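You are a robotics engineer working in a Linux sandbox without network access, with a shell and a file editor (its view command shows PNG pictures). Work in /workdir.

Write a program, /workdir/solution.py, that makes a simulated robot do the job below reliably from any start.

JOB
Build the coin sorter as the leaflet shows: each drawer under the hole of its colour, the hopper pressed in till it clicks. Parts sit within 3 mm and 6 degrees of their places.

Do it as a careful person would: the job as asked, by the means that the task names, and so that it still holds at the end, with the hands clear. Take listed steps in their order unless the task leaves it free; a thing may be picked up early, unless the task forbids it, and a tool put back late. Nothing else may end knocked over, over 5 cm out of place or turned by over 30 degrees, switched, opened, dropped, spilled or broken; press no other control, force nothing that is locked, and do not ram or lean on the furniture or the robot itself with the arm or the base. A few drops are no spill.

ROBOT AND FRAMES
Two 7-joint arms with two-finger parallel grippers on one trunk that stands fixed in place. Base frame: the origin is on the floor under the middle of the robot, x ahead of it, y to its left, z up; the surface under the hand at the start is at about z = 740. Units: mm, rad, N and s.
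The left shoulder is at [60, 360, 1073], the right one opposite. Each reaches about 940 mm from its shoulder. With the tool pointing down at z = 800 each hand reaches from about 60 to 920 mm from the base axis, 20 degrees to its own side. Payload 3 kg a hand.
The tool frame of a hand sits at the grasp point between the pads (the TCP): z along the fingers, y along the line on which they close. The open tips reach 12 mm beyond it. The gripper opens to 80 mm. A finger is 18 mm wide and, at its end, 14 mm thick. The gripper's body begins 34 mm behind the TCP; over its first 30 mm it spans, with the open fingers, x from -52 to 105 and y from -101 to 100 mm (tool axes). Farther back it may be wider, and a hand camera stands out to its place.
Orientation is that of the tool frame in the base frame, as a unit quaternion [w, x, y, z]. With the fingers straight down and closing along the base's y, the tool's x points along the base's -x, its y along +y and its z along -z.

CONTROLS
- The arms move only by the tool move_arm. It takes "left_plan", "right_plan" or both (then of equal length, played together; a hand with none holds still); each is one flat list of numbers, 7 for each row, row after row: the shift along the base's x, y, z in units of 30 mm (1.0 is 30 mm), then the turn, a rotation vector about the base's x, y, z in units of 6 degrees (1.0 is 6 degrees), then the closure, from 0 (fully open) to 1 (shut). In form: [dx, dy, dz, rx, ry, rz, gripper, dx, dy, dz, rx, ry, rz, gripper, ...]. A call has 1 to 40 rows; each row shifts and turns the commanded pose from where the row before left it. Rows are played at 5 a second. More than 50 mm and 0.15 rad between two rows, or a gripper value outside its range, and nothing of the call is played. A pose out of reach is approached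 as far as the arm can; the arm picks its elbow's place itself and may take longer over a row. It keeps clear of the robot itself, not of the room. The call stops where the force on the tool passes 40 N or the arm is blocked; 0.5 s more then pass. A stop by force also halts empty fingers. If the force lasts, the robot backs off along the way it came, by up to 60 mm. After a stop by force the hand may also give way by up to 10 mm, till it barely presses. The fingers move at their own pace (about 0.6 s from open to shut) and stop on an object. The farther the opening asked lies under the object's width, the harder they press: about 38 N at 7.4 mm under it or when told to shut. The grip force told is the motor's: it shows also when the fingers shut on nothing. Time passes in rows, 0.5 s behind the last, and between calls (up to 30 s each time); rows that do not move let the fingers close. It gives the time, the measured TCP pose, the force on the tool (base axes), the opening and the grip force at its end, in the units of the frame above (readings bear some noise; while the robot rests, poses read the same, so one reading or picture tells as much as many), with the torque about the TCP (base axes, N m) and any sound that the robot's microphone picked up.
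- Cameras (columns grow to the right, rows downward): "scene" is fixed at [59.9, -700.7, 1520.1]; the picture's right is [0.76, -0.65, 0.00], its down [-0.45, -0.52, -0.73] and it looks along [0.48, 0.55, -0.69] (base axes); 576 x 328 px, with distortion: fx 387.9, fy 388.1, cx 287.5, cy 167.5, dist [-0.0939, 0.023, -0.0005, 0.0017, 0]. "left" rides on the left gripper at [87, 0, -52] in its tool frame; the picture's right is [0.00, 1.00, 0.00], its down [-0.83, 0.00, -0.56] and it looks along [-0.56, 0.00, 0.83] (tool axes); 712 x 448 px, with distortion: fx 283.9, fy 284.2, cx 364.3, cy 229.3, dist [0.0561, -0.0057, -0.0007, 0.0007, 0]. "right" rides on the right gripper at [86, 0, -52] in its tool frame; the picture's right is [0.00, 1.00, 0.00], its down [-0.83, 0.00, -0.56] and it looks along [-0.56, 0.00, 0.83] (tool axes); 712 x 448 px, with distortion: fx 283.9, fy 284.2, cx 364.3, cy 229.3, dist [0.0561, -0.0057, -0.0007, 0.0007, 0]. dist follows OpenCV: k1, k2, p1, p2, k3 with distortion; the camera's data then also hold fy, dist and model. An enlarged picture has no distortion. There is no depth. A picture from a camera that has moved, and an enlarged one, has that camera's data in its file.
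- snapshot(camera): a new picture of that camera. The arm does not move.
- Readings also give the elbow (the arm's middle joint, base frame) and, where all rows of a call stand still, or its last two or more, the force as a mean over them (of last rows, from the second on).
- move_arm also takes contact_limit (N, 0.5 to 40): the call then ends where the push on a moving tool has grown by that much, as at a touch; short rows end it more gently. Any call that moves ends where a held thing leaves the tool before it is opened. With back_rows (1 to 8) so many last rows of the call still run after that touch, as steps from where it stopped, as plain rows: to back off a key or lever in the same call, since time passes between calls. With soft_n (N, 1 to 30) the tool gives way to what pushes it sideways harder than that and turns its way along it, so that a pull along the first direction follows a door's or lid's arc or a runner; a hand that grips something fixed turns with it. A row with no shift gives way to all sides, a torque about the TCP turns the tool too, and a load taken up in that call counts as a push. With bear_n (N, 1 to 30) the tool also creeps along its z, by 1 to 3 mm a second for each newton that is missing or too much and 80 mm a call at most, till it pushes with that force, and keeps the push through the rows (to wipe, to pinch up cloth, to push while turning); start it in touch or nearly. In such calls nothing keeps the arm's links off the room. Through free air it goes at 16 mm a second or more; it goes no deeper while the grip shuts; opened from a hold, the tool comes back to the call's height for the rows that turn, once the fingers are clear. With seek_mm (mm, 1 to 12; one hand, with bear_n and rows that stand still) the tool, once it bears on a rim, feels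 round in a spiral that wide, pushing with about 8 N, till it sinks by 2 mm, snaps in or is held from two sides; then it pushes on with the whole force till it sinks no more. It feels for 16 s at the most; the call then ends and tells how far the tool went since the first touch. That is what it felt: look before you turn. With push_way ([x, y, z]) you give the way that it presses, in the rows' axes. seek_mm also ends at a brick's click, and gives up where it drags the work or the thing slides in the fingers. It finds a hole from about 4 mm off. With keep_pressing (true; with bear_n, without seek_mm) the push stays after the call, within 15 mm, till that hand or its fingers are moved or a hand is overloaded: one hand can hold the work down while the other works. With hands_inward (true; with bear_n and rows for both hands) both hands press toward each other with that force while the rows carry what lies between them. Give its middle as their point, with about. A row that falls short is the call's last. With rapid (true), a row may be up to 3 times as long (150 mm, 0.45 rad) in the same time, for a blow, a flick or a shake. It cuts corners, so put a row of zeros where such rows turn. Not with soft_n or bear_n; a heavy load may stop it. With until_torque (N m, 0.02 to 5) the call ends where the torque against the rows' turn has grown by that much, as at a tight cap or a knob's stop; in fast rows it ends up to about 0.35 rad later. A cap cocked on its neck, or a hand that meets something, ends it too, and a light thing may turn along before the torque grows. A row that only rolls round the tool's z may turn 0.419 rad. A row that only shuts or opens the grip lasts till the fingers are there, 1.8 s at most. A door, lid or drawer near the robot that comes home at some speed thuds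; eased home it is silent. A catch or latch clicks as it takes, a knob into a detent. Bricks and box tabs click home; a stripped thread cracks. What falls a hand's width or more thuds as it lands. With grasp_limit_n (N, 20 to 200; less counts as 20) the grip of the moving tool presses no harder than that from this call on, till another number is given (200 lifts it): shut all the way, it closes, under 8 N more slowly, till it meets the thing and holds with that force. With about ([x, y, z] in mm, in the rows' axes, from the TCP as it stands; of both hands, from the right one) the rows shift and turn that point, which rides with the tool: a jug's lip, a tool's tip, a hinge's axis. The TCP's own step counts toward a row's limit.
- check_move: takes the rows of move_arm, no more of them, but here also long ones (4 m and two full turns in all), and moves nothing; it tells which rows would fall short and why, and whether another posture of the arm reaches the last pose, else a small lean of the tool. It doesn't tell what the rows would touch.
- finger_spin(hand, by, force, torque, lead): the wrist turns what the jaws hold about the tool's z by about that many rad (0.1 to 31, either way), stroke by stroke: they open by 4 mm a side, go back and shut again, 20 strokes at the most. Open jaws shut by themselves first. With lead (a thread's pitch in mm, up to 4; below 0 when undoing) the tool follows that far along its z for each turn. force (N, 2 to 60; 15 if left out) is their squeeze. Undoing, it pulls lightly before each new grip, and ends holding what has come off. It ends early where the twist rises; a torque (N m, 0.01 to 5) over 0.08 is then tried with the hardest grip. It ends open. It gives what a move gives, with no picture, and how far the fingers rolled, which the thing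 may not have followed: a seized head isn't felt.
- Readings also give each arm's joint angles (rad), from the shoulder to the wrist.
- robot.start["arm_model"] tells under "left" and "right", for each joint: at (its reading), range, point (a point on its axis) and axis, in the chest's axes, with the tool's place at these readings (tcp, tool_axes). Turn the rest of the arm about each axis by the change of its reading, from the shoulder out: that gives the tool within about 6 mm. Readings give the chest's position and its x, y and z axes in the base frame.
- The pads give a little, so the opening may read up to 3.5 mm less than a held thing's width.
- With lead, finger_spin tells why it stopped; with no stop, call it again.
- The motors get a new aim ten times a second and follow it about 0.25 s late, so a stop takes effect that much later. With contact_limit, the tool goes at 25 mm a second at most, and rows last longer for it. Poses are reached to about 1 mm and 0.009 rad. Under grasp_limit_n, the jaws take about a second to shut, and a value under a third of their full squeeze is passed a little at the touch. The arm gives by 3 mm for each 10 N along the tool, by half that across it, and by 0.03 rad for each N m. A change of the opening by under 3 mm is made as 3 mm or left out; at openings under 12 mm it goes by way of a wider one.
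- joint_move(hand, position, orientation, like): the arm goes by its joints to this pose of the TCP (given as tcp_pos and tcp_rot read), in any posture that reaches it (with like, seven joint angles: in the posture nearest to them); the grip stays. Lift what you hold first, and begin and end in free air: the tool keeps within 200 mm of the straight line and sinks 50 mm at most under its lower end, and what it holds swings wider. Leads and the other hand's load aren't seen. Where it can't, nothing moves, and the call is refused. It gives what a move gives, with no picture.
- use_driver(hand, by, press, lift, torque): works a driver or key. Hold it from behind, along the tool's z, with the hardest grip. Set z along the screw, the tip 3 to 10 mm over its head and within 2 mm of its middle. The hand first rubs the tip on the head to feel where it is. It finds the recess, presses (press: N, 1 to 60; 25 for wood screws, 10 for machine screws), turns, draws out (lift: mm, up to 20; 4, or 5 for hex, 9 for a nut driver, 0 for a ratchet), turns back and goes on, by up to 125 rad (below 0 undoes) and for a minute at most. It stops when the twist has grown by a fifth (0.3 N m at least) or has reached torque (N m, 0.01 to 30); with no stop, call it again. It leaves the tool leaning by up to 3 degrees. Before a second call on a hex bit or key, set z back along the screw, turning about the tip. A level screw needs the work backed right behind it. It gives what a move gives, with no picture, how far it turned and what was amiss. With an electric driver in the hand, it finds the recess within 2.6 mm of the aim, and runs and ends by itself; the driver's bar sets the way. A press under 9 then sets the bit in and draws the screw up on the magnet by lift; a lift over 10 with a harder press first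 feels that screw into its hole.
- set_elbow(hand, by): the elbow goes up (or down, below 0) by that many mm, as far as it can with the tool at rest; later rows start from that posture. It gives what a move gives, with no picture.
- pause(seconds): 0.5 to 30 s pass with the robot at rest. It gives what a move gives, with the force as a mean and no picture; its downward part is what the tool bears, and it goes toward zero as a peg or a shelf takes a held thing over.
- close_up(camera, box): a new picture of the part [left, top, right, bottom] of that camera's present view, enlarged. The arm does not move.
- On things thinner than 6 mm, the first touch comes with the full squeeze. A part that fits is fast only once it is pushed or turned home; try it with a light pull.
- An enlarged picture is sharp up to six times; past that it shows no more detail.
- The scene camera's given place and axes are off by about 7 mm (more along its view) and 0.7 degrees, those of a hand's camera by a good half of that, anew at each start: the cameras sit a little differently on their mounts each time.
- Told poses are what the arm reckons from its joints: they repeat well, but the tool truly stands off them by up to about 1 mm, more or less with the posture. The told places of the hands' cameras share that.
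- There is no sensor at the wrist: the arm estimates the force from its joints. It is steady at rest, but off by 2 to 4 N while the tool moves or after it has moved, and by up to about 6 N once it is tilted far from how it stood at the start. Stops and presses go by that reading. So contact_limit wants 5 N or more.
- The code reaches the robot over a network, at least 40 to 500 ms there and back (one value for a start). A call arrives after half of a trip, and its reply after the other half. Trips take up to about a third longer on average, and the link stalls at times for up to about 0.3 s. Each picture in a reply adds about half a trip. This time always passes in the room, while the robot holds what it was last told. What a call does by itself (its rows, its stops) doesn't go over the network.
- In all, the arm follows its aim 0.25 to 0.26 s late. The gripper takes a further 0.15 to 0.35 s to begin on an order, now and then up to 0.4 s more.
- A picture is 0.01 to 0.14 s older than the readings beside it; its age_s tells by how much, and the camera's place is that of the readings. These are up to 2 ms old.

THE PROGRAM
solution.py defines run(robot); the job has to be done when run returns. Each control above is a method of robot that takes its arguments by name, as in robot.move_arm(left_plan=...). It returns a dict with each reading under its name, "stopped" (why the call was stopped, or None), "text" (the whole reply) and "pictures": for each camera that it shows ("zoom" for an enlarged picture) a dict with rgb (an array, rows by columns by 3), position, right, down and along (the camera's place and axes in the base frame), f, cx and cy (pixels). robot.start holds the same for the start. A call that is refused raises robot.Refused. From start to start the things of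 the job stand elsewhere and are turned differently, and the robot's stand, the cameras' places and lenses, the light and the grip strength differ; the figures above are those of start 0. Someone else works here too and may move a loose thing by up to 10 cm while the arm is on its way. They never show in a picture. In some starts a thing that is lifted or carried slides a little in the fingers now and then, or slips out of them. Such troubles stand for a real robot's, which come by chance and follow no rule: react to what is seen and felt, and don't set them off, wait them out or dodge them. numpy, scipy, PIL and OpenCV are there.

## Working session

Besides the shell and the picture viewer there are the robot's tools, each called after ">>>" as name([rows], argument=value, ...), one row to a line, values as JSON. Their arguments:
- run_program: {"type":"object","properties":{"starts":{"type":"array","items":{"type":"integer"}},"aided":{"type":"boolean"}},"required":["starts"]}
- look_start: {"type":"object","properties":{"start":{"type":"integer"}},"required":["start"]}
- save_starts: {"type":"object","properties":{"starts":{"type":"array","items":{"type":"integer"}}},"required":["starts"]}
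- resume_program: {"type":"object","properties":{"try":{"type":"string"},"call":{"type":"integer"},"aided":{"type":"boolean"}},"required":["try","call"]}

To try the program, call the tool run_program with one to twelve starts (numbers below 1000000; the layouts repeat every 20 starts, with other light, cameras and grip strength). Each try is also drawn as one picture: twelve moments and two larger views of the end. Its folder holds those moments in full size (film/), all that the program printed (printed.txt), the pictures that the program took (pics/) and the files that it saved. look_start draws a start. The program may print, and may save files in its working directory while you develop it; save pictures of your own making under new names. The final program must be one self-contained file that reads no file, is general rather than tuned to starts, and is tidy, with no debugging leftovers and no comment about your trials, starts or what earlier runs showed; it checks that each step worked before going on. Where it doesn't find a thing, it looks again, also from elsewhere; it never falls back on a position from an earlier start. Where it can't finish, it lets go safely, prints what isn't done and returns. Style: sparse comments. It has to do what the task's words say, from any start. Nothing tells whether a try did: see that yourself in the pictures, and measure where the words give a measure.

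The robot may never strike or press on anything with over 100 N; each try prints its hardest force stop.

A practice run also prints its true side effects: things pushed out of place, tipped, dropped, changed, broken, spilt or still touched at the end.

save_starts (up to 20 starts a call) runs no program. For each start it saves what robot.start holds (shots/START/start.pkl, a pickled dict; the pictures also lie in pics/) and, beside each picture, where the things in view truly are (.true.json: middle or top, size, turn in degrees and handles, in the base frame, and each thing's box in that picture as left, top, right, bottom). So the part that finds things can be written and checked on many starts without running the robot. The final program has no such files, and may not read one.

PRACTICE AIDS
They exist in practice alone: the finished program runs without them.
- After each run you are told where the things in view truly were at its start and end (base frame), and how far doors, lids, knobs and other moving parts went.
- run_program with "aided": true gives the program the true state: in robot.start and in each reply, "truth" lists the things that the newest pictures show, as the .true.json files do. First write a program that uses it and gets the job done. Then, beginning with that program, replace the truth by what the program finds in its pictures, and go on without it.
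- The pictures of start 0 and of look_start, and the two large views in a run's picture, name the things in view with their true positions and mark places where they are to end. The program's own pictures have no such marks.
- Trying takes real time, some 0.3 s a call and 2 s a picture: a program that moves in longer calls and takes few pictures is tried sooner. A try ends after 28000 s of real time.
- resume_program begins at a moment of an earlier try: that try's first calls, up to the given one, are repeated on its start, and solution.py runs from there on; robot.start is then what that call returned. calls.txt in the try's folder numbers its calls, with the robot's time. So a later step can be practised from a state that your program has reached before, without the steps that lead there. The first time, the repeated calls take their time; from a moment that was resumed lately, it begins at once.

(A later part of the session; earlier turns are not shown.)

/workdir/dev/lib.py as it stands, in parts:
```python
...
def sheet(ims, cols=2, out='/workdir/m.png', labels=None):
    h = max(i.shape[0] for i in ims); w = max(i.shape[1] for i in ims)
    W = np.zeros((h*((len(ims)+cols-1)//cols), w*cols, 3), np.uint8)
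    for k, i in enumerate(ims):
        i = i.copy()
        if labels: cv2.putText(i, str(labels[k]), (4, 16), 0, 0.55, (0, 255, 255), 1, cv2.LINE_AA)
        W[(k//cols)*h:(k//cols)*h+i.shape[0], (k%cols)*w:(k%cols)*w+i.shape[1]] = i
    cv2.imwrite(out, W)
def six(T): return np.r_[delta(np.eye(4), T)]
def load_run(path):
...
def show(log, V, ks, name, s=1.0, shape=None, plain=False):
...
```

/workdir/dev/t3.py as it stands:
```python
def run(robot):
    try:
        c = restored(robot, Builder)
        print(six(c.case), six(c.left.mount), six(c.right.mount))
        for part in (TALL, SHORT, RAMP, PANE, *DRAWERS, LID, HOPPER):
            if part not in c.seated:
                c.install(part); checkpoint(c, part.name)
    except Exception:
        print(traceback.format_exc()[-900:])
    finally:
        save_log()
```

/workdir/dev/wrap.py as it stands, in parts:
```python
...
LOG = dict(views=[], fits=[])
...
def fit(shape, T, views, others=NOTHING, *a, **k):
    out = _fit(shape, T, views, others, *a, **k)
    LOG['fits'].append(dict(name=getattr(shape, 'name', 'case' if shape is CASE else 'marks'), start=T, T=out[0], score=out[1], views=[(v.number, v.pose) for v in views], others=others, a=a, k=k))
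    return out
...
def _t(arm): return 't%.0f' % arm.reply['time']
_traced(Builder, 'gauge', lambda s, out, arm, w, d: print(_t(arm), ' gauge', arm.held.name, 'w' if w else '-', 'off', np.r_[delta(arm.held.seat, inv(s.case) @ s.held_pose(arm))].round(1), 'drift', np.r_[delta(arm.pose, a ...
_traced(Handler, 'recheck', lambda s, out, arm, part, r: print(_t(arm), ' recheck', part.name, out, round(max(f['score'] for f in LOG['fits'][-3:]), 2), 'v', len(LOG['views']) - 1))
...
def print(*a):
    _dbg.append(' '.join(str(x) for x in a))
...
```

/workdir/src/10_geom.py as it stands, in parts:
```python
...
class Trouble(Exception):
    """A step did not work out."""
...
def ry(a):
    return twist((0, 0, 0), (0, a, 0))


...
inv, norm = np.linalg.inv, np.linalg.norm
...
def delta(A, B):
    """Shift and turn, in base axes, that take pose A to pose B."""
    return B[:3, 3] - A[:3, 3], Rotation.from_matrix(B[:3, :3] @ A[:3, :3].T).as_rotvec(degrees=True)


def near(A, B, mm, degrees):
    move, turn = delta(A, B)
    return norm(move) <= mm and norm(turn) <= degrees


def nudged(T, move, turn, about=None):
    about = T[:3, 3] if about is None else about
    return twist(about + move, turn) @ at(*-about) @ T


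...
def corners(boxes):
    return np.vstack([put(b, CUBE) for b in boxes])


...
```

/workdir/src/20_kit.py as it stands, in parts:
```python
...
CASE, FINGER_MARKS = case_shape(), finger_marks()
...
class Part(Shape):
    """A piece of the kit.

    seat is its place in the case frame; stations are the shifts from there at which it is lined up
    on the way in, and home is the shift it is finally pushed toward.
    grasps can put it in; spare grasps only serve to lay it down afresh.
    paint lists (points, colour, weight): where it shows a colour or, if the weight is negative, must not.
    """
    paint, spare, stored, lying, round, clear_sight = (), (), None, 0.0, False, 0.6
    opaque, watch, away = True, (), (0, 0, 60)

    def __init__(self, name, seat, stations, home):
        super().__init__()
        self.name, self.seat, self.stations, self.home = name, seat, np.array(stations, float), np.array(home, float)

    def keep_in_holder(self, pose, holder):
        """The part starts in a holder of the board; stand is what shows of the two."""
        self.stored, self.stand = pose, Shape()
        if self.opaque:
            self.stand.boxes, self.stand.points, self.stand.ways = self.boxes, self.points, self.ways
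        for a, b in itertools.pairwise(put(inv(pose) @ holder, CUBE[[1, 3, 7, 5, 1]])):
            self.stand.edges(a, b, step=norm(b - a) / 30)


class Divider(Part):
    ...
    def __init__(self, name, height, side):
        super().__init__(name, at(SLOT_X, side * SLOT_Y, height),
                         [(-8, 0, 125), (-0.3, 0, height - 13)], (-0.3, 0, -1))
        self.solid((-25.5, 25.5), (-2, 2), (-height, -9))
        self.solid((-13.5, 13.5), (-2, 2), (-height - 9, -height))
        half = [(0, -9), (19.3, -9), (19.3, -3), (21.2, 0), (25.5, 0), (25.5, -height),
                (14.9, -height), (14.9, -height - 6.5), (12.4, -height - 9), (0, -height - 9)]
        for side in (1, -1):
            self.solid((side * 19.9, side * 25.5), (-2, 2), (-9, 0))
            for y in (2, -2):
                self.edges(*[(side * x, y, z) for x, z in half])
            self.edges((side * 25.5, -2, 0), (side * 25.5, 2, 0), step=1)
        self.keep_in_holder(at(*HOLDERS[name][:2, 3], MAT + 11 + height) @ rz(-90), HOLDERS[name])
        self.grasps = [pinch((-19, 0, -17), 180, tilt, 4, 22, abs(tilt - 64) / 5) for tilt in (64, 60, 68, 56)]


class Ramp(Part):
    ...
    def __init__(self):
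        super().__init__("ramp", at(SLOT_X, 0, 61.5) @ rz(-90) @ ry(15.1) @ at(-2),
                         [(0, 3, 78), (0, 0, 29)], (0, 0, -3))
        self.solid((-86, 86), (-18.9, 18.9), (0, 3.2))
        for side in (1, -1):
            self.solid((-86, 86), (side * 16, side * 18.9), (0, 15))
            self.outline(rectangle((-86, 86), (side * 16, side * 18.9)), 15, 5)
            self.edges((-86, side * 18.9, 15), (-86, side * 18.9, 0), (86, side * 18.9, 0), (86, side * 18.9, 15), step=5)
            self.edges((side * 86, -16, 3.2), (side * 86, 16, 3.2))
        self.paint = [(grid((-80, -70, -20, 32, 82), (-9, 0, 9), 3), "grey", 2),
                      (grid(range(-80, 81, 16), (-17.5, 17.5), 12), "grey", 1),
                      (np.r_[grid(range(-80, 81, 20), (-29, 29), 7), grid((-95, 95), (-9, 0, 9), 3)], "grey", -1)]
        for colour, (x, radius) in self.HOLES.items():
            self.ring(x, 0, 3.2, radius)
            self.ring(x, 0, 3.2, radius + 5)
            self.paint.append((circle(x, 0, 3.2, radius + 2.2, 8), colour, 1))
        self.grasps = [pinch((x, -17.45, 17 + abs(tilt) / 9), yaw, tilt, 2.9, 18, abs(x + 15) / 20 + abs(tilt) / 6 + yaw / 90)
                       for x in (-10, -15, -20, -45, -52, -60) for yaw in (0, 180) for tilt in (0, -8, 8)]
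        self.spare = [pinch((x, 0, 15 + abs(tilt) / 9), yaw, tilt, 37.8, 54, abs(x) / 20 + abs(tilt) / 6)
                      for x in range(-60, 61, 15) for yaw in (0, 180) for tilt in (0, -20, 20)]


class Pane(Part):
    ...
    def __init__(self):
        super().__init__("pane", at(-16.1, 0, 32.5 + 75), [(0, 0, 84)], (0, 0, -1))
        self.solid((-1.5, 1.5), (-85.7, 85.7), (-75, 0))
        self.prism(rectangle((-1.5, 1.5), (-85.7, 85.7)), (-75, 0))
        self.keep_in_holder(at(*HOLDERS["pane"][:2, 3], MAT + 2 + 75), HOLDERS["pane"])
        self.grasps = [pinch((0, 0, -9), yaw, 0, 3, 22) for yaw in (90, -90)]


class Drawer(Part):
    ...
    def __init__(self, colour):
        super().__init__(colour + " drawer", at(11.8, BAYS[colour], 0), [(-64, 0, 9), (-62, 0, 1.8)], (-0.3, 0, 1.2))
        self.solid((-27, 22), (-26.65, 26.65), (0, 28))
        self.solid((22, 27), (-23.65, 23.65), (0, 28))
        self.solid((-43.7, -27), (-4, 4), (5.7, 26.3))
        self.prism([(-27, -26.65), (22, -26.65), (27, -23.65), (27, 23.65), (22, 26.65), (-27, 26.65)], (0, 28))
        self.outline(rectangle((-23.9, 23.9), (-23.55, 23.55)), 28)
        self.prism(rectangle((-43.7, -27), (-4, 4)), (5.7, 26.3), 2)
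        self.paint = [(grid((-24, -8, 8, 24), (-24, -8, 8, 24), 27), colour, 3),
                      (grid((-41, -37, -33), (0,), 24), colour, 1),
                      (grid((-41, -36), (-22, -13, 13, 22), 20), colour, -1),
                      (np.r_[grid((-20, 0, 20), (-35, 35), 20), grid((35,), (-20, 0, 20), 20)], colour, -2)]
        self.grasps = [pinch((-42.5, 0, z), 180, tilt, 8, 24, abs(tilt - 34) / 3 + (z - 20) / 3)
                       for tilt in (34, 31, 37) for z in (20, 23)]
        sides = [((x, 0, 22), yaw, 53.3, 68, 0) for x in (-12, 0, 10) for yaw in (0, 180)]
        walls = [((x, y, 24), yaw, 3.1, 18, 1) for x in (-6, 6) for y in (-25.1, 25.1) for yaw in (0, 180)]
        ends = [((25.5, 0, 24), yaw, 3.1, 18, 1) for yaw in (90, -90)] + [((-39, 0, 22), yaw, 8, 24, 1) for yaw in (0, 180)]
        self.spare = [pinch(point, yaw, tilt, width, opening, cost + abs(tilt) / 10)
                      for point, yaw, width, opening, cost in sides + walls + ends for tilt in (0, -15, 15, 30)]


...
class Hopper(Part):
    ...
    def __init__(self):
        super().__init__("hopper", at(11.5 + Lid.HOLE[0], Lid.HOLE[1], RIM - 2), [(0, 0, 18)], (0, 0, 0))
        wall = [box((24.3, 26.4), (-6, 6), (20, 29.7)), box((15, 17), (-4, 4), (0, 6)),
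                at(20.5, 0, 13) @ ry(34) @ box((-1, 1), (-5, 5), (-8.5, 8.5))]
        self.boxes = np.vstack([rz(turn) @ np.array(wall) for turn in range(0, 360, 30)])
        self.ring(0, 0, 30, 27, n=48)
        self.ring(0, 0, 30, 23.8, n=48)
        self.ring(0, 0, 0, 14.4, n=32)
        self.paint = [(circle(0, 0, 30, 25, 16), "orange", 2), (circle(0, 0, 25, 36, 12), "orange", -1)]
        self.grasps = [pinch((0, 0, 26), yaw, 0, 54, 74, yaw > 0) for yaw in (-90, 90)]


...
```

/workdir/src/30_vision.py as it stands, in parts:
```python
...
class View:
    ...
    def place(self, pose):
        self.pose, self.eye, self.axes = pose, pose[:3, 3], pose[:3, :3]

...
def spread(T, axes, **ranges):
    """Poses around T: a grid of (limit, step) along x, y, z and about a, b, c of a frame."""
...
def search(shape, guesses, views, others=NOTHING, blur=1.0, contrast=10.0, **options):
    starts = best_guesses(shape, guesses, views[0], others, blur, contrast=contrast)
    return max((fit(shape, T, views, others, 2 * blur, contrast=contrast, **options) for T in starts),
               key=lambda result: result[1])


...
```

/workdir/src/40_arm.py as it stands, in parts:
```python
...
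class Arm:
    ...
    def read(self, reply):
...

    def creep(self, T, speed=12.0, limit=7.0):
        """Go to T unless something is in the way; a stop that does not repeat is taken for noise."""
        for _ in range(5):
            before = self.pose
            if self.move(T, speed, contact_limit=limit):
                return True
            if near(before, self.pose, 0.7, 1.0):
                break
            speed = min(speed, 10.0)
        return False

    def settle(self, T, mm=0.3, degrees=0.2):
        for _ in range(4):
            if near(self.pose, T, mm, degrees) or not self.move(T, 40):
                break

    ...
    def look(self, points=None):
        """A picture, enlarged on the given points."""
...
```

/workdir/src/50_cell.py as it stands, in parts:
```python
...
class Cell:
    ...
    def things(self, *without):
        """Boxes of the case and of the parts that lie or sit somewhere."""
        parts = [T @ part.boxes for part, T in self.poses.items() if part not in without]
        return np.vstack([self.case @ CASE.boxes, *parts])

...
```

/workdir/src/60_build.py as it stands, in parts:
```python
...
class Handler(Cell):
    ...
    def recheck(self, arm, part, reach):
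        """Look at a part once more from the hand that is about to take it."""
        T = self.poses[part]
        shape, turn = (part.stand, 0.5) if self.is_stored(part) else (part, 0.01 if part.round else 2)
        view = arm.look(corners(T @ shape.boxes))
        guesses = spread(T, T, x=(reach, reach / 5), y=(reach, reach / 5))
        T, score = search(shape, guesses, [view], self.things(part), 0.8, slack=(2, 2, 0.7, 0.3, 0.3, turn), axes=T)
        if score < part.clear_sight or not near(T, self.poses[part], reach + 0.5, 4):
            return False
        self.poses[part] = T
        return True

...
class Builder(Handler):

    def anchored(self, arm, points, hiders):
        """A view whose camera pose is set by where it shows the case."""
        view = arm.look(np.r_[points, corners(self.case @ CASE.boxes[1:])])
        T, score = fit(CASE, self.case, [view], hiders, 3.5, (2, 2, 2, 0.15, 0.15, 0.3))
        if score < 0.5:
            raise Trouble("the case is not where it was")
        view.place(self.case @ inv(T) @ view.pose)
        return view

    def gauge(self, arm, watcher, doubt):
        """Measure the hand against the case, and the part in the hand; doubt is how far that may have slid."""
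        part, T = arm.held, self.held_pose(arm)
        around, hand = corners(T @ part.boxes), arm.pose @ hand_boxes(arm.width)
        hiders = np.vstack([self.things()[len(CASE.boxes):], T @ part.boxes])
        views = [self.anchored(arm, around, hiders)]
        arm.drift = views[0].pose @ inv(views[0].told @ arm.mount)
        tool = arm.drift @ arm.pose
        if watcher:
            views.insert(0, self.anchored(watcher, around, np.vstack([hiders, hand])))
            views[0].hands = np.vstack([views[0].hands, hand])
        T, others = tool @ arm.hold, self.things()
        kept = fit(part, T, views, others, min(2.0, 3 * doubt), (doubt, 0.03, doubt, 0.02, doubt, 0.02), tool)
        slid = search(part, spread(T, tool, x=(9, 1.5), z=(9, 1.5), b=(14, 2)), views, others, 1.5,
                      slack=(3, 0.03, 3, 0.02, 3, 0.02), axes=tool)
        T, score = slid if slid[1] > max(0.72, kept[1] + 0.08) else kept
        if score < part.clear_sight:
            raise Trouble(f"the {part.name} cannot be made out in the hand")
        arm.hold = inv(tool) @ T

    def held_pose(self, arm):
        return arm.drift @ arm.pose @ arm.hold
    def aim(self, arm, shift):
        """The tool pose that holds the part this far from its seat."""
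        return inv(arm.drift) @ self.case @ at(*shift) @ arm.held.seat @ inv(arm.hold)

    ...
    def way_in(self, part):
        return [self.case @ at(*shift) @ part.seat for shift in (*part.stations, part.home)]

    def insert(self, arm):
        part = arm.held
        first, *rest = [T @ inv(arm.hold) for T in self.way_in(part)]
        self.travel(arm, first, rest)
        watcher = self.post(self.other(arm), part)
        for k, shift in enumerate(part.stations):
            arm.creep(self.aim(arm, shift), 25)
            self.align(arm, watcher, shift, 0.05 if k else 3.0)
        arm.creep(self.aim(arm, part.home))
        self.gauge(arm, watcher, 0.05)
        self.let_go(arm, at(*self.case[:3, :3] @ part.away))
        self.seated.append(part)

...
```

>>> run_program(starts=[7])

```text
start 7: the program ran to its end; ended at 122 s after 76 calls; force stops 0; side effects: sorter tall is still touched; picture: runs/018_start7/film.png
truly, at the start (base frame, mm): tall divider middle [793.0, 16.0, 792.0], turned -90.0 degrees; short divider middle [708.0, 16.0, 784.0], turned -90.0 degrees; coin ramp middle [585.0, 95.0, 760.0], turned -34.0 degrees; front pane middle [813.0, -411.0, 786.0], turned -90.0 degrees; yellow coin drawer middle [640.0, -64.0, 761.0], turned 24.0 degrees; red coin drawer middle [585.0, -149.0, 761.0], turned -90.0 degrees; green coin drawer middle [562.0, -233.0, 761.0], turned -55.0 degrees; sorter lid middle [585.0, -444.0, 776.0], turned 9.0 degrees; coin hopper middle [553.0, -347.0, 762.0], turned 8.0 degrees; sorter case middle [747.0, -149.0, 806.0], turned -90.0 degrees; sorter kit board middle [688.0, -149.0, 753.0], turned -90.0 degrees
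truly, at the end (base frame, mm): tall divider middle [734.0, -119.0, 890.0], turned 0.0 degrees; short divider middle [708.0, 16.0, 784.0], turned -90.0 degrees; coin ramp middle [585.0, 95.0, 760.0], turned -34.0 degrees; front pane middle [813.0, -411.0, 786.0], turned -90.0 degrees; yellow coin drawer middle [640.0, -64.0, 761.0], turned 24.0 degrees; red coin drawer middle [585.0, -149.0, 761.0], turned -90.0 degrees; green coin drawer middle [562.0, -233.0, 761.0], turned -55.0 degrees; sorter lid middle [585.0, -444.0, 776.0], turned 9.0 degrees; coin hopper middle [553.0, -347.0, 762.0], turned 8.0 degrees; sorter case middle [747.0, -149.0, 806.0], turned -90.0 degrees; sorter kit board middle [688.0, -149.0, 753.0], turned -90.0 degrees; sorter leaflet middle [967.0, -245.0, 873.0], turned -88.0 degrees
```

```bash
cd /workdir; cat > dbg <<'E'
#!/bin/bash
# usage: dbg run [tail]
grep -v -e REFUSED -e '^  File' -e '^    ' /workdir/runs/$1/dbg.txt | sed -e 's/  */ /g; s/\[ /[/g; s/ \]/]/g; s/\. / /g; s/-0 /0 /g; s/: the force on the tool changed.*\(\[.*\] \[\)/ F \1/' | cut -c1-200 | tail -${2:-100}
E
chmod +x dbg; ./dbg 018_start7
```

```text
[747.2 -148.16 757.4 0 0 0.18] [-4.01 -1.97 -2.05 -0.29 -0.31 -0.29] [2.03 2.75 2.92 0.29 -0.19 0.11]
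t87 recheck tall divider True 0.96 v 14
t97 recheck tall divider True 0.96 v 15
t102 take tall divider left True 3.6 [-19 0 -17 -95 0 153.]
Traceback (most recent call last):
<run_path>.Trouble: the tall divider cannot be made out in the hand
```

```bash
cd /workdir; cat > /tmp/a.py <<'E'
exec(open('/workdir/dev/lib.py').read())
log,V=load_run('/workdir/runs/018_start7')
sheet(show(log,V,[16,17],'tall divider'))
for f in log['fits'][-6:]: print(f['name'],round(f['score'],2),six(f['T']),[k for k,_ in f['views']])
E
python3 /tmp/a.py; tail -12 runs/018_start7/calls.txt; grep REF runs/018_start7/dbg.txt | cut -c1-150
```

```text
case 0.98 [ 747.15 -148.11  758.11    0.05   -0.1     0.15] [16]
case 0.86 [ 748.61 -150.72  758.59   -0.29   -0.21    0.06] [17]
tall divider 0.23 [ 752.6  -118.62  958.43   -0.01    0.12    0.19] [17, 16]
tall divider 0.32 [ 750.26 -118.64  952.16    0.01  -11.87    0.19] [17, 16]
tall divider 0.4 [ 754.84 -118.62  953.62   -0.01   -2.92    0.19] [17, 16]
tall divider 0.31 [ 759.71 -118.6   954.05   -0.01    0.9     0.19] [17, 16]
62 103.8 s move_arm
63 106.4 s joint_move
64 109.0 s joint_move
65 111.3 s joint_move
66 113.5 s joint_move
67 114.9 s move_arm
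68 118.3 s move_arm
69 119.2 s move_arm
70 120.4 s pause
71 120.6 s close_up
72 122.0 s pause
73 122.2 s close_up
REFUSED left [793.   36.2 939.5] [ 732.27 -118.56 1013.84] [ 0.24  0.92 -0.01  1.21  1.29  1.15  1.13] [ 0.74  0.7  -0.1   1.43 -1.52  0.56 -1.24] it 
REFUSED left [793.   36.2 939.5] [764.59  36.72 907.91] [ 0.24  0.92 -0.01  1.21  1.29  1.15  1.13] [ 0.49  0.81 -0.06  1.32 -0.11  0.85 -0.06] it fou
REFUSED left [764.4  36.2 908.4] [ 732.27 -118.56 1013.84] [ 0.49  0.81 -0.06  1.32 -0.12  0.85 -0.05] [ 0.74  0.7  -0.1   1.43 -1.52  0.56 -1.24] it 
```

View /workdir/m.png

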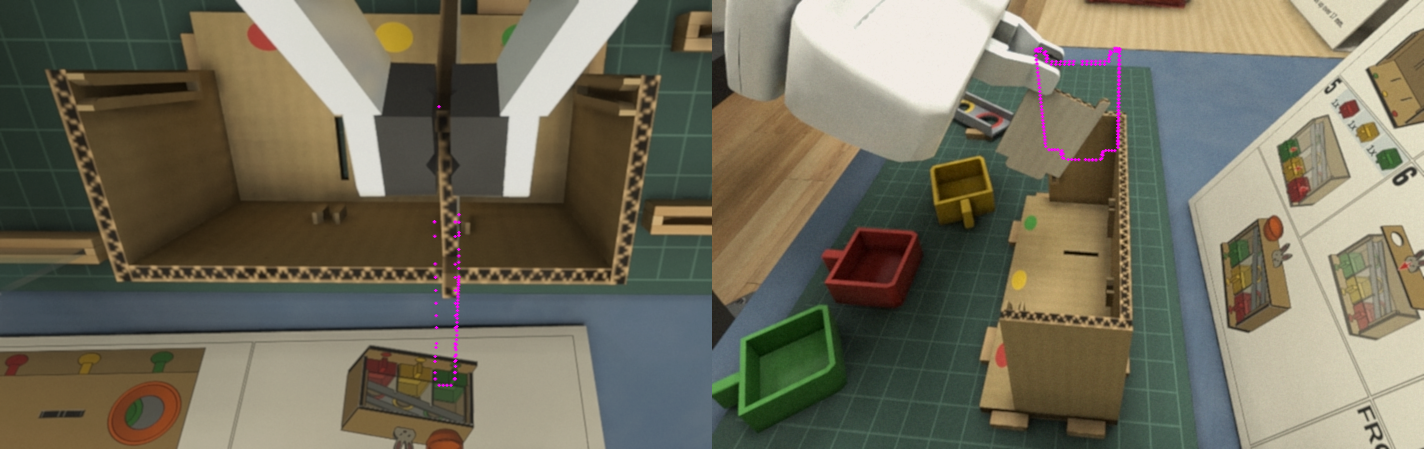

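```bash
cd /workdir; ls runs/018_start7/film; python3 -c "
import cv2,numpy as np,glob
f=sorted(glob.glob('runs/018_start7/film/*.png'))[9:12]
ims=[cv2.resize(cv2.imread(x)[20:230,220:480],None,fx=2,fy=2,interpolation=cv2.INTER_CUBIC) for x in f]
cv2.imwrite('m.png',np.hstack(ims))"
```

```text
00_0s.png
01_13s.png
02_18s.png
03_34s.png
04_49s.png
05_57s.png
06_70s.png
07_78s.png
08_93s.png
09_106s.png
10_114s.png
11_122s.png
```

View /workdir/m.png

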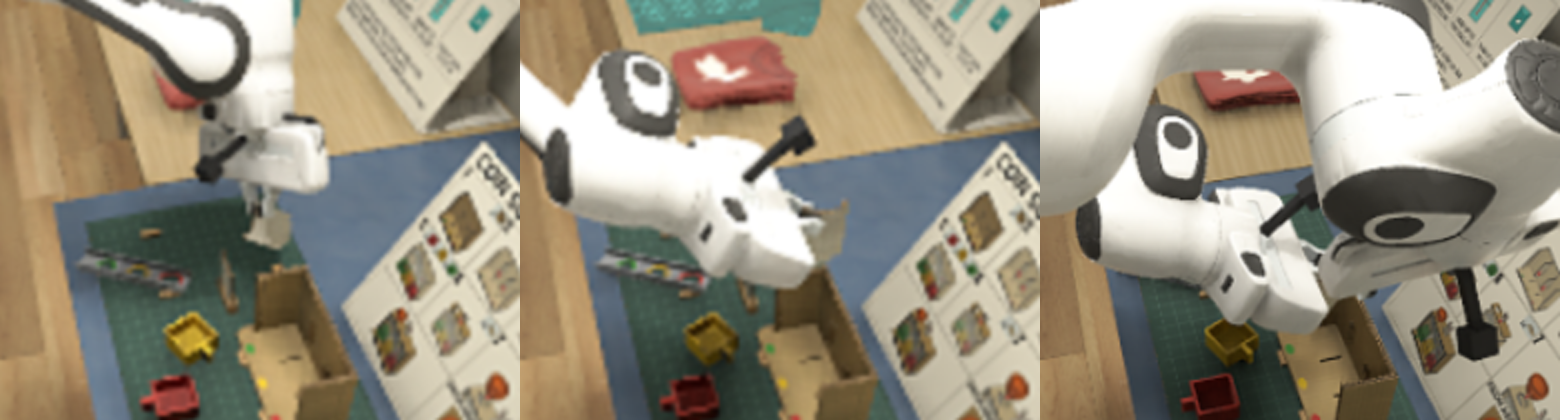

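```bash
cd /workdir; python3 - <<'E'
p='src/60_build.py'; s=open(p).read()
a=s.index('        T, others = tool @ arm.hold, self.things()'); b=s.index('        if score < part.clear_sight:\n            raise Trouble(f"the {part.name} cannot')
s=s[:a]+'''        start, others = tool @ arm.hold, self.things()
        T, score = fit(part, start, views, others, min(2.0, 3 * doubt), (doubt, 0.03, doubt, 0.02, doubt, 0.02), tool)
        for reach, turns, enough in ((9, (0,), 1.0), (36, range(-72, 73, 12), 0.7)):
            if score < enough:
                slid = max((search(part, spread(tool @ ry(turn) @ arm.hold, tool, x=(reach, 1.5), z=(reach, 1.5), b=(8, 2)),
                                   views, others, 1.5, slack=(3, 0.03, 3, 0.02, 3, 0.02), axes=tool) for turn in turns),
                           key=lambda result: result[1])
                if slid[1] > max(0.7, score + 0.08):
                    T, score = slid
'''+s[b:]
s=s.replace("        start, others = tool @ arm.hold, self.things()\n        T, score = fit(part, start,","        others = self.things()\n        T, score = fit(part, tool @ arm.hold,")
s=s.replace("        arm.hold = inv(tool) @ T\n","        arm.hold = inv(tool) @ T\n        return score\n")
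open(p,'w').write(s)
p='dev/wrap.py'; s=open(p).read()
s=s.replace("'sc', np.array([f['score'] for f in LOG['fits'][-5:]]),","'sc', round(out, 2),")
open(p,'w').write(s)
E
./mk dev/t3.py
```

```text
(no output)
```

>>> run_program(starts=[7,2])

```text
start 7: the program ran to its end; ended at 319 s after 210 calls; force stops 0; side effects: none; picture: runs/019_start7/film.png
truly, at the start (base frame, mm): tall divider middle [793.0, 16.0, 792.0], turned -90.0 degrees; short divider middle [708.0, 16.0, 784.0], turned -90.0 degrees; coin ramp middle [585.0, 95.0, 760.0], turned -34.0 degrees; front pane middle [813.0, -411.0, 786.0], turned -90.0 degrees; yellow coin drawer middle [640.0, -64.0, 761.0], turned 24.0 degrees; red coin drawer middle [585.0, -149.0, 761.0], turned -90.0 degrees; green coin drawer middle [562.0, -233.0, 761.0], turned -55.0 degrees; sorter lid middle [585.0, -444.0, 776.0], turned 9.0 degrees; coin hopper middle [553.0, -347.0, 762.0], turned 8.0 degrees; sorter case middle [747.0, -149.0, 806.0], turned -90.0 degrees; sorter kit board middle [688.0, -149.0, 753.0], turned -90.0 degrees
truly, at the end (base frame, mm): tall divider middle [760.0, -119.0, 791.0], turned 0.0 degrees; short divider middle [761.0, -178.0, 783.0], turned 0.0 degrees; coin ramp middle [761.0, -148.0, 826.0], turned -90.0 degrees; front pane middle [813.0, -411.0, 786.0], turned -90.0 degrees; yellow coin drawer middle [640.0, -64.0, 761.0], turned 24.0 degrees; red coin drawer middle [585.0, -149.0, 761.0], turned -90.0 degrees; green coin drawer middle [562.0, -233.0, 761.0], turned -55.0 degrees; sorter lid middle [585.0, -444.0, 776.0], turned 9.0 degrees; coin hopper middle [553.0, -347.0, 762.0], turned 8.0 degrees; sorter leaflet middle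 [967.0, -245.0, 873.0], turned -88.0 degrees; sorter case middle [747.0, -148.0, 806.0], turned -90.0 degrees; sorter kit board middle [688.0, -149.0, 753.0], turned -90.0 degrees

start 2: the program ran to its end; ended at 329 s after 198 calls; force stops 0; side effects: none; picture: runs/019_start2/film.png
truly, at the start (base frame, mm): tall divider middle [693.0, 116.0, 792.0], turned -90.0 degrees; short divider middle [608.0, 116.0, 784.0], turned -90.0 degrees; coin ramp middle [567.0, 277.0, 754.0], turned -61.0 degrees; front pane middle [713.0, -311.0, 786.0], turned -90.0 degrees; yellow coin drawer middle [484.0, 31.0, 761.0], turned -90.0 degrees; red coin drawer middle [485.0, -49.0, 761.0], turned -90.0 degrees; green coin drawer middle [444.0, -176.0, 761.0], turned 58.0 degrees; sorter lid middle [604.0, -311.0, 782.0], turned -90.0 degrees; coin hopper middle [464.0, -275.0, 762.0], turned -5.0 degrees; sorter case middle [647.0, -49.0, 806.0], turned -90.0 degrees; sorter kit board middle [588.0, -49.0, 753.0], turned -90.0 degrees
truly, at the end (base frame, mm): tall divider middle [660.0, -19.0, 791.0], turned 0.0 degrees; short divider middle [660.0, -79.0, 783.0], turned 0.0 degrees; coin ramp middle [660.0, -50.0, 826.0], turned -90.0 degrees; front pane middle [713.0, -311.0, 786.0], turned -90.0 degrees; yellow coin drawer middle [484.0, 31.0, 761.0], turned -90.0 degrees; red coin drawer middle [485.0, -49.0, 761.0], turned -90.0 degrees; green coin drawer middle [444.0, -176.0, 761.0], turned 58.0 degrees; sorter lid middle [604.0, -311.0, 782.0], turned -90.0 degrees; sorter case middle [647.0, -49.0, 806.0], turned -90.0 degrees; sorter leaflet middle [923.0, -83.0, 873.0], turned -84.0 degrees; sorter kit board middle [588.0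, -49.0, 753.0], turned -90.0 degrees
```

```bash
cd /workdir; ./dbg 019_start7; ./dbg 019_start2
```

```text
[747.23 -148.11 757.37 0 0 0.22] [-4.09 -1.96 -2.05 -0.29 -0.29 -0.35] [2.05 2.75 2.91 0.29 -0.2 0.1]
t86 recheck tall divider True 0.97 v 14
t98 recheck tall divider True 0.98 v 15
t102 take tall divider left True 3.6 [-19 0 -17 -95 0 153.]
t119 gauge tall divider w off [-7.1 0.5 122.2 0 0.2 0.5] drift [0.1 0.1 -0.7 0 0.1 0.] hold [-0.8 0 0.6 0 0.3 -0.] sc 0.89 v 17
t130 gauge tall divider w off [-0.3 0.1 65.3 0 0.3 -0.] drift [0 0.2 -0.3 0 0.1 0.] hold [-0.8 0 0.6 0 0.3 0.] sc 0.82 v 19
t143 gauge tall divider w off [-0.4 0.1 -1.3 -0.1 -0.2 0.] drift [-0.3 0 0 0 0.2 0.] hold [-0.8 0 0.6 0 0.3 0.] sc 0.63 v 21
t170 recheck short divider True 0.96 v 22
t181 recheck short divider True 0.93 v 23
t185 take short divider left True 3.6 [-19 0 -17 -95 0 153.]
t203 gauge short divider w off [-8.2 0 123.7 0 0.2 0.4] drift [0.1 0.1 -0.5 0 0.1 -0.] hold [-0.3 0 0.4 0 0.4 -0.] sc 0.88 v 25
t215 gauge short divider w off [-0.9 -0.2 48.1 0 0.5 -0.1] drift [0 0 -0.2 0 0.2 -0.] hold [-0.2 0 0.4 0 0.4 -0.] sc 0.7 v 27
t232 gauge short divider w off [-0.2 0 0.6 0.2 -0.3 0.2] drift [-0.4 -0.1 0 0 0.1 -0.] hold [-0.2 0 0.4 0 0.4 -0.] sc 0.73 v 29
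located ramp [-160.9 242.9 -5 -4.9 -1.7 -34.2] 0.83 v 32
t265 recheck ramp True 0.95 v 33
t278 recheck ramp True 0.96 v 34
t282 take ramp right True 2.0 [-52 -17 17 0 0 0.]
t291 gauge ramp - off [-0.2 4.3 77.7 -0.7 0 0.3] drift [-0.8 1.3 -0.4 -0.1 0.1 0.2] hold [-0.1 0 0.5 0 -0.3 -0.] sc 0.98 v 35
t299 gauge ramp - off [0.5 0 29 0.1 -0.1 0.5] drift [-1.2 1.3 -0.3 -0.1 0 0.2] hold [-0.1 0 0.5 0 -0.3 -0.] sc 0.98 v 36
t308 gauge ramp - off [0 0.1 -0.9 -0.1 -0.3 0.] drift [-1 1.2 -0.2 0 0 0.1] hold [-0.1 0 0.4 0 -0.3 -0.] sc 0.92 v 37
 = f(self, *a, **k); after(self, out, *a, **k); return out
ValueError: need at least one array to concatenate

[646.53 -48.85 758.58 0 0 -0.03] [0.52 -2.83 3.5 -0.35 0.05 -0.27] [0.42 0.61 -1.78 -0.02 0.64 0.45]
t90 recheck tall divider True 1.0 v 14
t103 recheck tall divider True 1.0 v 15
t108 take tall divider left True 3.7 [-19 0 -17 -95 0 153.]
t124 gauge tall divider w off [-8.2 0.2 124.4 -0.1 -0.1 -0.3] drift [-0.3 0 0 0 0.1 -0.1] hold [-0.9 0 1.1 0 -0.1 0.] sc 0.94 v 17
t136 gauge tall divider w off [-0.5 -0.4 65.7 -0.1 0 -0.2] drift [-0.3 0.2 -0.2 0 0.1 -0.] hold [-0.9 0 1.1 0 -0.1 0.] sc 0.87 v 19
t151 gauge tall divider w off [0.4 -0.1 0.5 -0.1 -0.2 -0.4] drift [-0.1 0.2 0.3 0 0 -0.1] hold [0.3 0 1.3 0 0.1 0.] sc 0.79 v 21
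t175 recheck short divider True 0.99 v 22
t188 recheck short divider True 0.99 v 23
t197 take short divider left True 3.7 [-19 0 -17 -95 0 153.]
t214 gauge short divider w off [-7.7 0.9 124.2 0.1 0.3 -0.1] drift [0 0.3 0.2 0 0 -0.2] hold [-0.8 0 -0.1 0 -0.3 0.] sc 0.89 v 25
t227 gauge short divider w off [0.6 0.1 47.8 -0.2 0 0.] drift [-0.1 0.4 0.4 0 0 -0.2] hold [-0.8 0 -0.1 0 -0.3 0.] sc 0.82 v 27
t241 gauge short divider w off [0.4 0.2 -0.3 -0.2 0 -0.2] drift [-0.4 0.5 0.5 0 0 -0.2] hold [-0.8 0.1 -0.1 0 -0.2 0.] sc 0.84 v 29
located ramp [-79.7 325.4 -11 0.1 0 -60.9] 0.93 v 32
t274 recheck ramp True 1.0 v 33
t287 recheck ramp True 0.96 v 34
t292 take ramp left True 2.2 [-52 -17 17 0 0 0.]
t300 gauge ramp - off [0.1 3.1 78.2 -0.2 0.4 -0.] drift [0.4 -0.1 -0.1 0 0 -0.1] hold [0 0 0.2 0 -0.3 0.] sc 0.96 v 35
t307 gauge ramp - off [0.1 0.2 28.9 0 -0.1 -0.] drift [0.1 -0.1 0.3 0 -0.1 -0.1] hold [0 0 0.2 0 -0.3 0.] sc 0.93 v 36
t313 gauge ramp - off [-0.1 -0.6 -0.9 -0.4 -0.2 -0.1] drift [-0.2 0 0.5 0 0 -0.1] hold [0 0 0.2 0 -0.3 0.] sc 0.96 v 37
 = f(self, *a, **k); after(self, out, *a, **k); return out
ValueError: need at least one array to concatenate
```

```bash
cd /workdir; sed -i 's/view = arm.look(corners(T @ shape.boxes))/view = arm.look(put(T, shape.points))/' src/60_build.py; sed -i 's/(0, 0, 29)\], (0, 0, -3))/(0, 0, 29)], (0, 0, -2))/' src/20_kit.py; ./res 019_start2 ramp dev/t3.py
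```

```text
019_start2 ['193', '318.6', 's', 'pause']
```

>>> resume_program(try="019_start2", call=193)

```text
start 2: the program ran to its end; ended at 452 s after 89 calls; force stops 0; side effects: sorter green is still touched; picture: runs/020_start2/film.png
truly, at the start (base frame, mm): tall divider middle [693.0, 116.0, 792.0], turned -90.0 degrees; short divider middle [608.0, 116.0, 784.0], turned -90.0 degrees; coin ramp middle [567.0, 277.0, 754.0], turned -61.0 degrees; front pane middle [713.0, -311.0, 786.0], turned -90.0 degrees; yellow coin drawer middle [484.0, 31.0, 761.0], turned -90.0 degrees; red coin drawer middle [485.0, -49.0, 761.0], turned -90.0 degrees; green coin drawer middle [444.0, -176.0, 761.0], turned 58.0 degrees; sorter lid middle [604.0, -311.0, 782.0], turned -90.0 degrees; coin hopper middle [464.0, -275.0, 762.0], turned -5.0 degrees; sorter case middle [647.0, -49.0, 806.0], turned -90.0 degrees; sorter kit board middle [588.0, -49.0, 753.0], turned -90.0 degrees
truly, at the end (base frame, mm): tall divider middle [664.0, -18.0, 791.0], turned -1.0 degrees; short divider middle [663.0, -78.0, 783.0], turned -1.0 degrees; coin ramp middle [663.0, -50.0, 825.0], turned -91.0 degrees; front pane middle [634.0, -48.0, 827.0], turned -91.0 degrees; yellow coin drawer middle [488.0, 33.0, 761.0], turned -90.0 degrees; red coin drawer middle [488.0, -47.0, 761.0], turned -90.0 degrees; green coin drawer middle [596.0, 11.0, 773.0], turned -90.0 degrees; sorter lid middle [605.0, -310.0, 782.0], turned -90.0 degrees; coin hopper middle [466.0, -273.0, 762.0], turned -5.0 degrees; sorter kit board middle [592.0, -48.0, 753.0], turned -90.0 degrees; sorter case middle [650.0, -48.0, 806.0], turned -91.0 degrees; sorter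 leaflet middle [923.0, -83.0, 873.0], turned -84.0 degrees
```

```bash
cd /workdir; r=$(ls runs | tail -1); echo $r; ./dbg $r
```

```text
020_start2
[646.53 -48.85 758.58 0 0 -0.03] [0.52 -2.83 3.5 -0.35 0.05 -0.27] [0.42 0.61 -1.78 -0.02 0.64 0.45]
t328 recheck pane True 1.0 v 0
t338 recheck pane True 1.0 v 1
t343 take pane right True 2.6 [0 0 -9 0 0 -90.]
t358 gauge pane w off [-0.5 -1.2 84.3 -0.2 0.2 0.] drift [-0.1 -0.4 0.5 -0.1 0.2 -0.] hold [-0.3 0 0.7 0 -0.4 0.] sc 0.75 v 3
t375 gauge pane w off [-0.1 0.9 -0.7 0.2 0 0.1] drift [-0.3 -0.5 1.1 0 0 0.1] hold [-0.3 0.1 0.6 0 -0.4 0.] sc 0.93 v 5
located green drawer [-208.9 -122.8 -11.2 -0.3 -0.2 147.9] 0.94 v 8
t402 recheck green drawer True 1.0 v 9
t415 recheck green drawer True 1.0 v 10
t420 take green drawer right True 7.3 [-42 0 23 -53 0 172.]
t429 gauge green drawer - off [-64.4 -0.6 10.2 -0.5 0.2 0.2] drift [0 -0.2 1.3 -0.1 -0.1 0.1] hold [-0.3 0 -0.2 0 -0.2 -0.] sc 1.0 v 11
t437 gauge green drawer - off [-62 -0.6 1.9 -0.2 0 -0.2] drift [-0.1 -0.3 1.3 -0.1 -0.1 0.1] hold [-0.3 0 -0.2 0 -0.2 0.] sc 1.0 v 12
t443 ! right stopped in row 4 (right hand) F [-0.8 -1 0.6] [558 11.1 782.3]
t445 ! right stopped in row 4 (right hand) F [-0.5 -1.3 0.5] [558.8 10.3 782.5]
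t446 ! right stopped in row 3 (right hand) F [-1.2 -1.2 1.2] [560.1 11.3 782.6]
t448 ! right stopped in row 4 (right hand) F [-0.1 -2.2 0.8] [561.7 11.3 783.3]
t450 ! right stopped in row 3 (right hand) F [-0.2 -2.7 -0.5] [562.5 10.5 781.8]
Traceback (most recent call last):
<run_path>.Trouble: the case is not where it was
```

```bash
cd /workdir; cat > /tmp/a.py <<'E'
exec(open('/workdir/dev/lib.py').read())
log,V=load_run('/workdir/runs/020_start2')
sheet(show(log,V,[2,3],'pane')+show(log,V,[12,13],'green drawer',plain=True))
E
python3 /tmp/a.py
```

```text
(no output)
```

View /workdir/m.png

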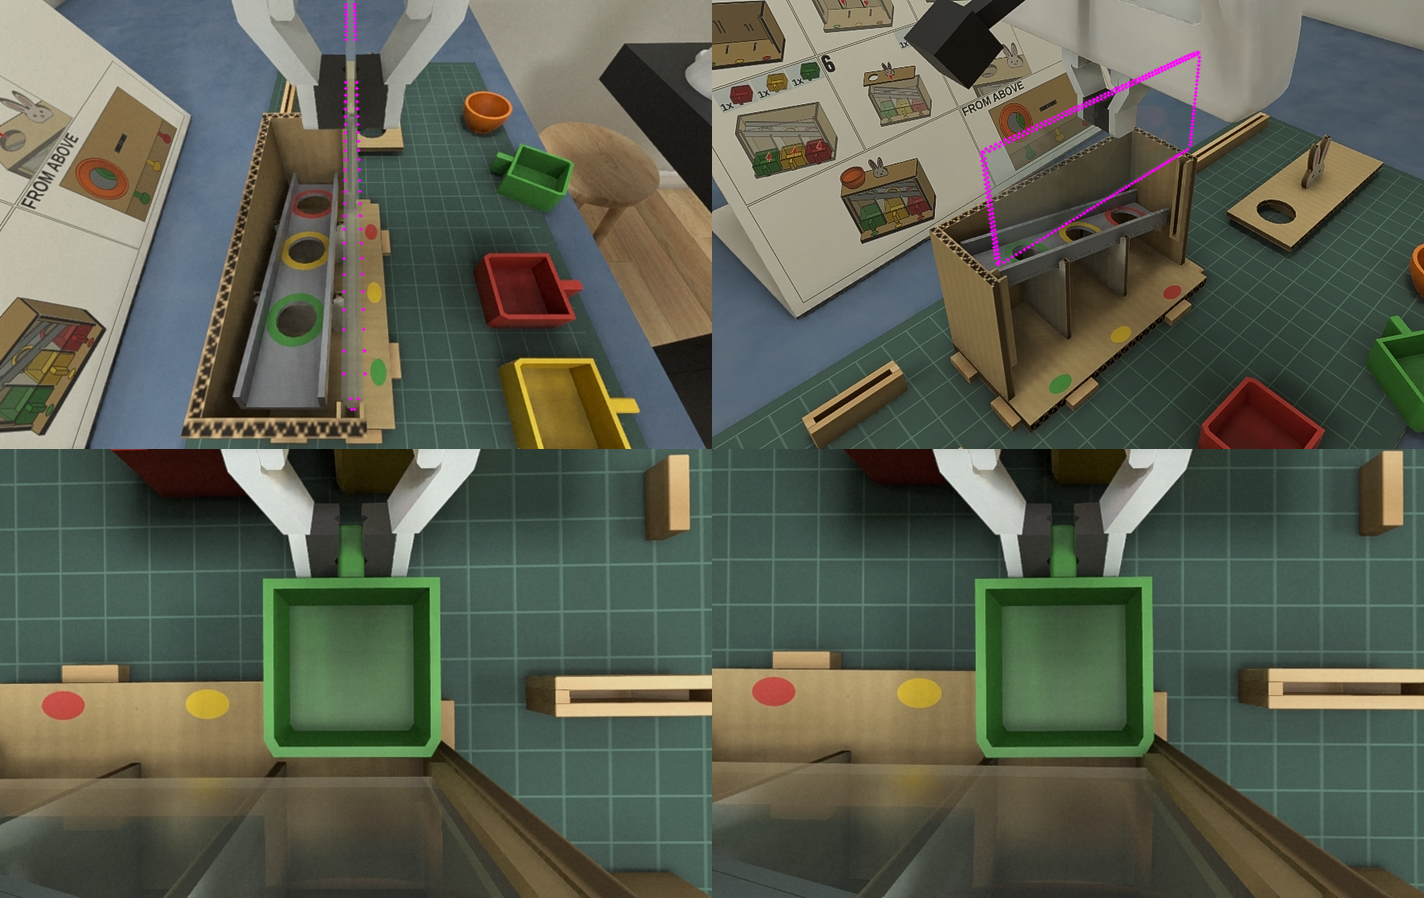

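```bash
cd /workdir; python3 - <<'E'
p='src/60_build.py'; s=open(p).read()
a=s.index('    def anchored('); b=s.index('    def gauge(')
s=s[:a]+'''    def anchored(self, arm, points, hiders, follow=False):
        """A view whose camera pose is set by where it shows the case; with follow, a pushed board is kept track of."""
        view = arm.look(np.r_[points, corners(self.case @ CASE.boxes[1:])])
        slack = (2, 2, 2, 0.15, 0.15, 0.4)
        T, score = fit(CASE, self.case, [view], hiders, 3.5, slack)
        if score < 0.8:
            guesses = spread(self.case, self.case, x=(24, 2), y=(24, 2), c=(4, 1))
            pushed = search(CASE, guesses, [view], hiders, 2.0, slack=slack)
            T, score = pushed if pushed[1] > score + 0.05 else (T, score)
        if score < 0.5:
            raise Trouble("the case is not where it was")
        move, turn = delta(self.case, T)
        if follow and (norm(move[:2]) > 3 or abs(turn[2]) > 0.8):
            shift = nudged(self.case, move * (1, 1, 0), turn * (0, 0, 1)) @ inv(self.case)
            self.case, self.poses = shift @ self.case, {part: shift @ pose for part, pose in self.poses.items()}
        view.place(self.case @ inv(T) @ view.pose)
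        return view

'''+s[b:]
s=s.replace("views = [self.anchored(arm, around, hiders)]","views = [self.anchored(arm, around, hiders, follow=True)]")
s=s.replace('''        arm.creep(self.aim(arm, part.home))
''','''        for shift in part.run_in:
            arm.creep(self.aim(arm, shift))
''')
s=s.replace("(*part.stations, part.home)","(*part.stations, *part.run_in)")
open(p,'w').write(s)
p='src/20_kit.py'; s=open(p).read()
s=s.replace("on the way in, and home is the shift it is finally pushed toward.","on the way in, and run_in those it is then pushed through.")
s=s.replace("stations, home):","stations, run_in):").replace("self.stations, self.home = name, seat, np.array(stations, float), np.array(home, float)","self.stations, self.run_in = name, seat, np.array(stations), np.array(run_in)")
s=s.replace("(-0.3, 0, -1))","[(-0.3, 0, -1)])").replace("(0, 0, -2))","[(0, 0, -2)])").replace("(0, 0, -1))","[(0, 0, -1)])").replace("[(0, 0, 18)], (0, 0, 0))","[(0, 0, 18)], [(0, 0, 0)])")
s=s.replace("[(-64, 0, 9), (-62, 0, 1.8)], (-0.3, 0, 1.2))","[(-64, 0, 8)],\n                         [(-63, 0, -0.3), (-40, 0, -0.3), (-0.5, 0, 0)])")
open(p,'w').write(s)
p='src/40_arm.py'; s=open(p).read()
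a=s.index('    def creep('); b=s.index('    def settle(')
s=s[:a]+'''    def creep(self, T, speed=12.0, limit=7.0):
        """Go to T unless something is in the way; a stop that does not repeat is taken for noise."""
        stop = None
        while not self.move(T, speed, contact_limit=limit):
            if stop is not None and near(stop, self.pose, 4, 2):
                return False
            stop, speed = self.pose, min(speed, 10.0)
        return True

'''+s[b:]
open(p,'w').write(s)
E
./res 020_start2 pane dev/t3.py
```

```text
020_start2 ['233', '382.6', 's', 'pause']
```

>>> resume_program(try="020_start2", call=233)

```text
start 2: the program ran to its end; ended at 445 s after 38 calls; force stops 0; side effects: sorter green is still touched; picture: runs/021_start2/film.png
truly, at the start (base frame, mm): tall divider middle [693.0, 116.0, 792.0], turned -90.0 degrees; short divider middle [608.0, 116.0, 784.0], turned -90.0 degrees; coin ramp middle [567.0, 277.0, 754.0], turned -61.0 degrees; front pane middle [713.0, -311.0, 786.0], turned -90.0 degrees; yellow coin drawer middle [484.0, 31.0, 761.0], turned -90.0 degrees; red coin drawer middle [485.0, -49.0, 761.0], turned -90.0 degrees; green coin drawer middle [444.0, -176.0, 761.0], turned 58.0 degrees; sorter lid middle [604.0, -311.0, 782.0], turned -90.0 degrees; coin hopper middle [464.0, -275.0, 762.0], turned -5.0 degrees; sorter case middle [647.0, -49.0, 806.0], turned -90.0 degrees; sorter kit board middle [588.0, -49.0, 753.0], turned -90.0 degrees
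truly, at the end (base frame, mm): tall divider middle [660.0, -19.0, 791.0], turned 0.0 degrees; short divider middle [660.0, -78.0, 783.0], turned 0.0 degrees; coin ramp middle [660.0, -50.0, 825.0], turned -90.0 degrees; front pane middle [630.0, -48.0, 826.0], turned -90.0 degrees; yellow coin drawer middle [484.0, 31.0, 761.0], turned -90.0 degrees; red coin drawer middle [485.0, -49.0, 761.0], turned -90.0 degrees; green coin drawer middle [649.0, 11.0, 771.0], turned -90.0 degrees; sorter lid middle [604.0, -311.0, 782.0], turned -90.0 degrees; coin hopper middle [464.0, -275.0, 762.0], turned -5.0 degrees; sorter kit board middle [588.0, -49.0, 753.0], turned -90.0 degrees; sorter case middle [647.0, -49.0, 806.0], turned -90.0 degrees; sorter leaflet middle [923.0, -83.0, 873.0], turned -84.0 degrees
```

```bash
cd /workdir; r=$(ls runs | tail -1); echo $r; ./dbg $r
```

```text
021_start2
[646.53 -48.85 758.58 0 0 -0.03] [0.52 -2.83 3.5 -0.35 0.05 -0.27] [0.42 0.61 -1.78 -0.02 0.64 0.45]
located green drawer [-209.1 -122.7 -11.2 -0.1 -0.3 148.] 0.95 v 2
t404 recheck green drawer True 1.0 v 3
t413 recheck green drawer True 1.0 v 4
t418 take green drawer right True 7.3 [-42 0 23 -53 0 172.]
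t429 gauge green drawer - off [-63.4 -0.3 10.1 0 -0.2 0.2] drift [0.3 -0.4 1.3 -0.1 -0.1 0.1] hold [0.4 0 -0.4 0 -0.1 -0.] sc 1.0 v 5
Traceback (most recent call last):
<run_path>.Trouble: the case is not where it was
```

```bash
cd /workdir; cat > /tmp/a.py <<'E'
exec(open('/workdir/dev/lib.py').read())
log,V=load_run('/workdir/runs/021_start2')
sheet(show(log,V,[5,6],'case'))
for f in log['fits'][-5:]: print(f['name'],round(f['score'],2),six(f['T']),[k for k,_ in f['views']])
print([round(f['score'],2) for f in log['fits'] if f['name']=='case'])
E
python3 /tmp/a.py
```

```text
green drawer 0.73 [ 434.73 -169.69  747.48   -0.17   -0.15  147.95] [4]
case 0.97 [646.15 -48.57 757.11   0.09   0.08  -0.12] [5]
green drawer 1.0 [594.96  10.22 768.66   0.02  -0.24   0.12] [5]
case 0.0 [646.53 -48.85 758.58   0.     0.    -0.03] [6]
case 0.0 [646.53 -48.85 758.58   0.     0.    -0.03] [6]
[np.float32(0.97), 0.0, 0.0]
```

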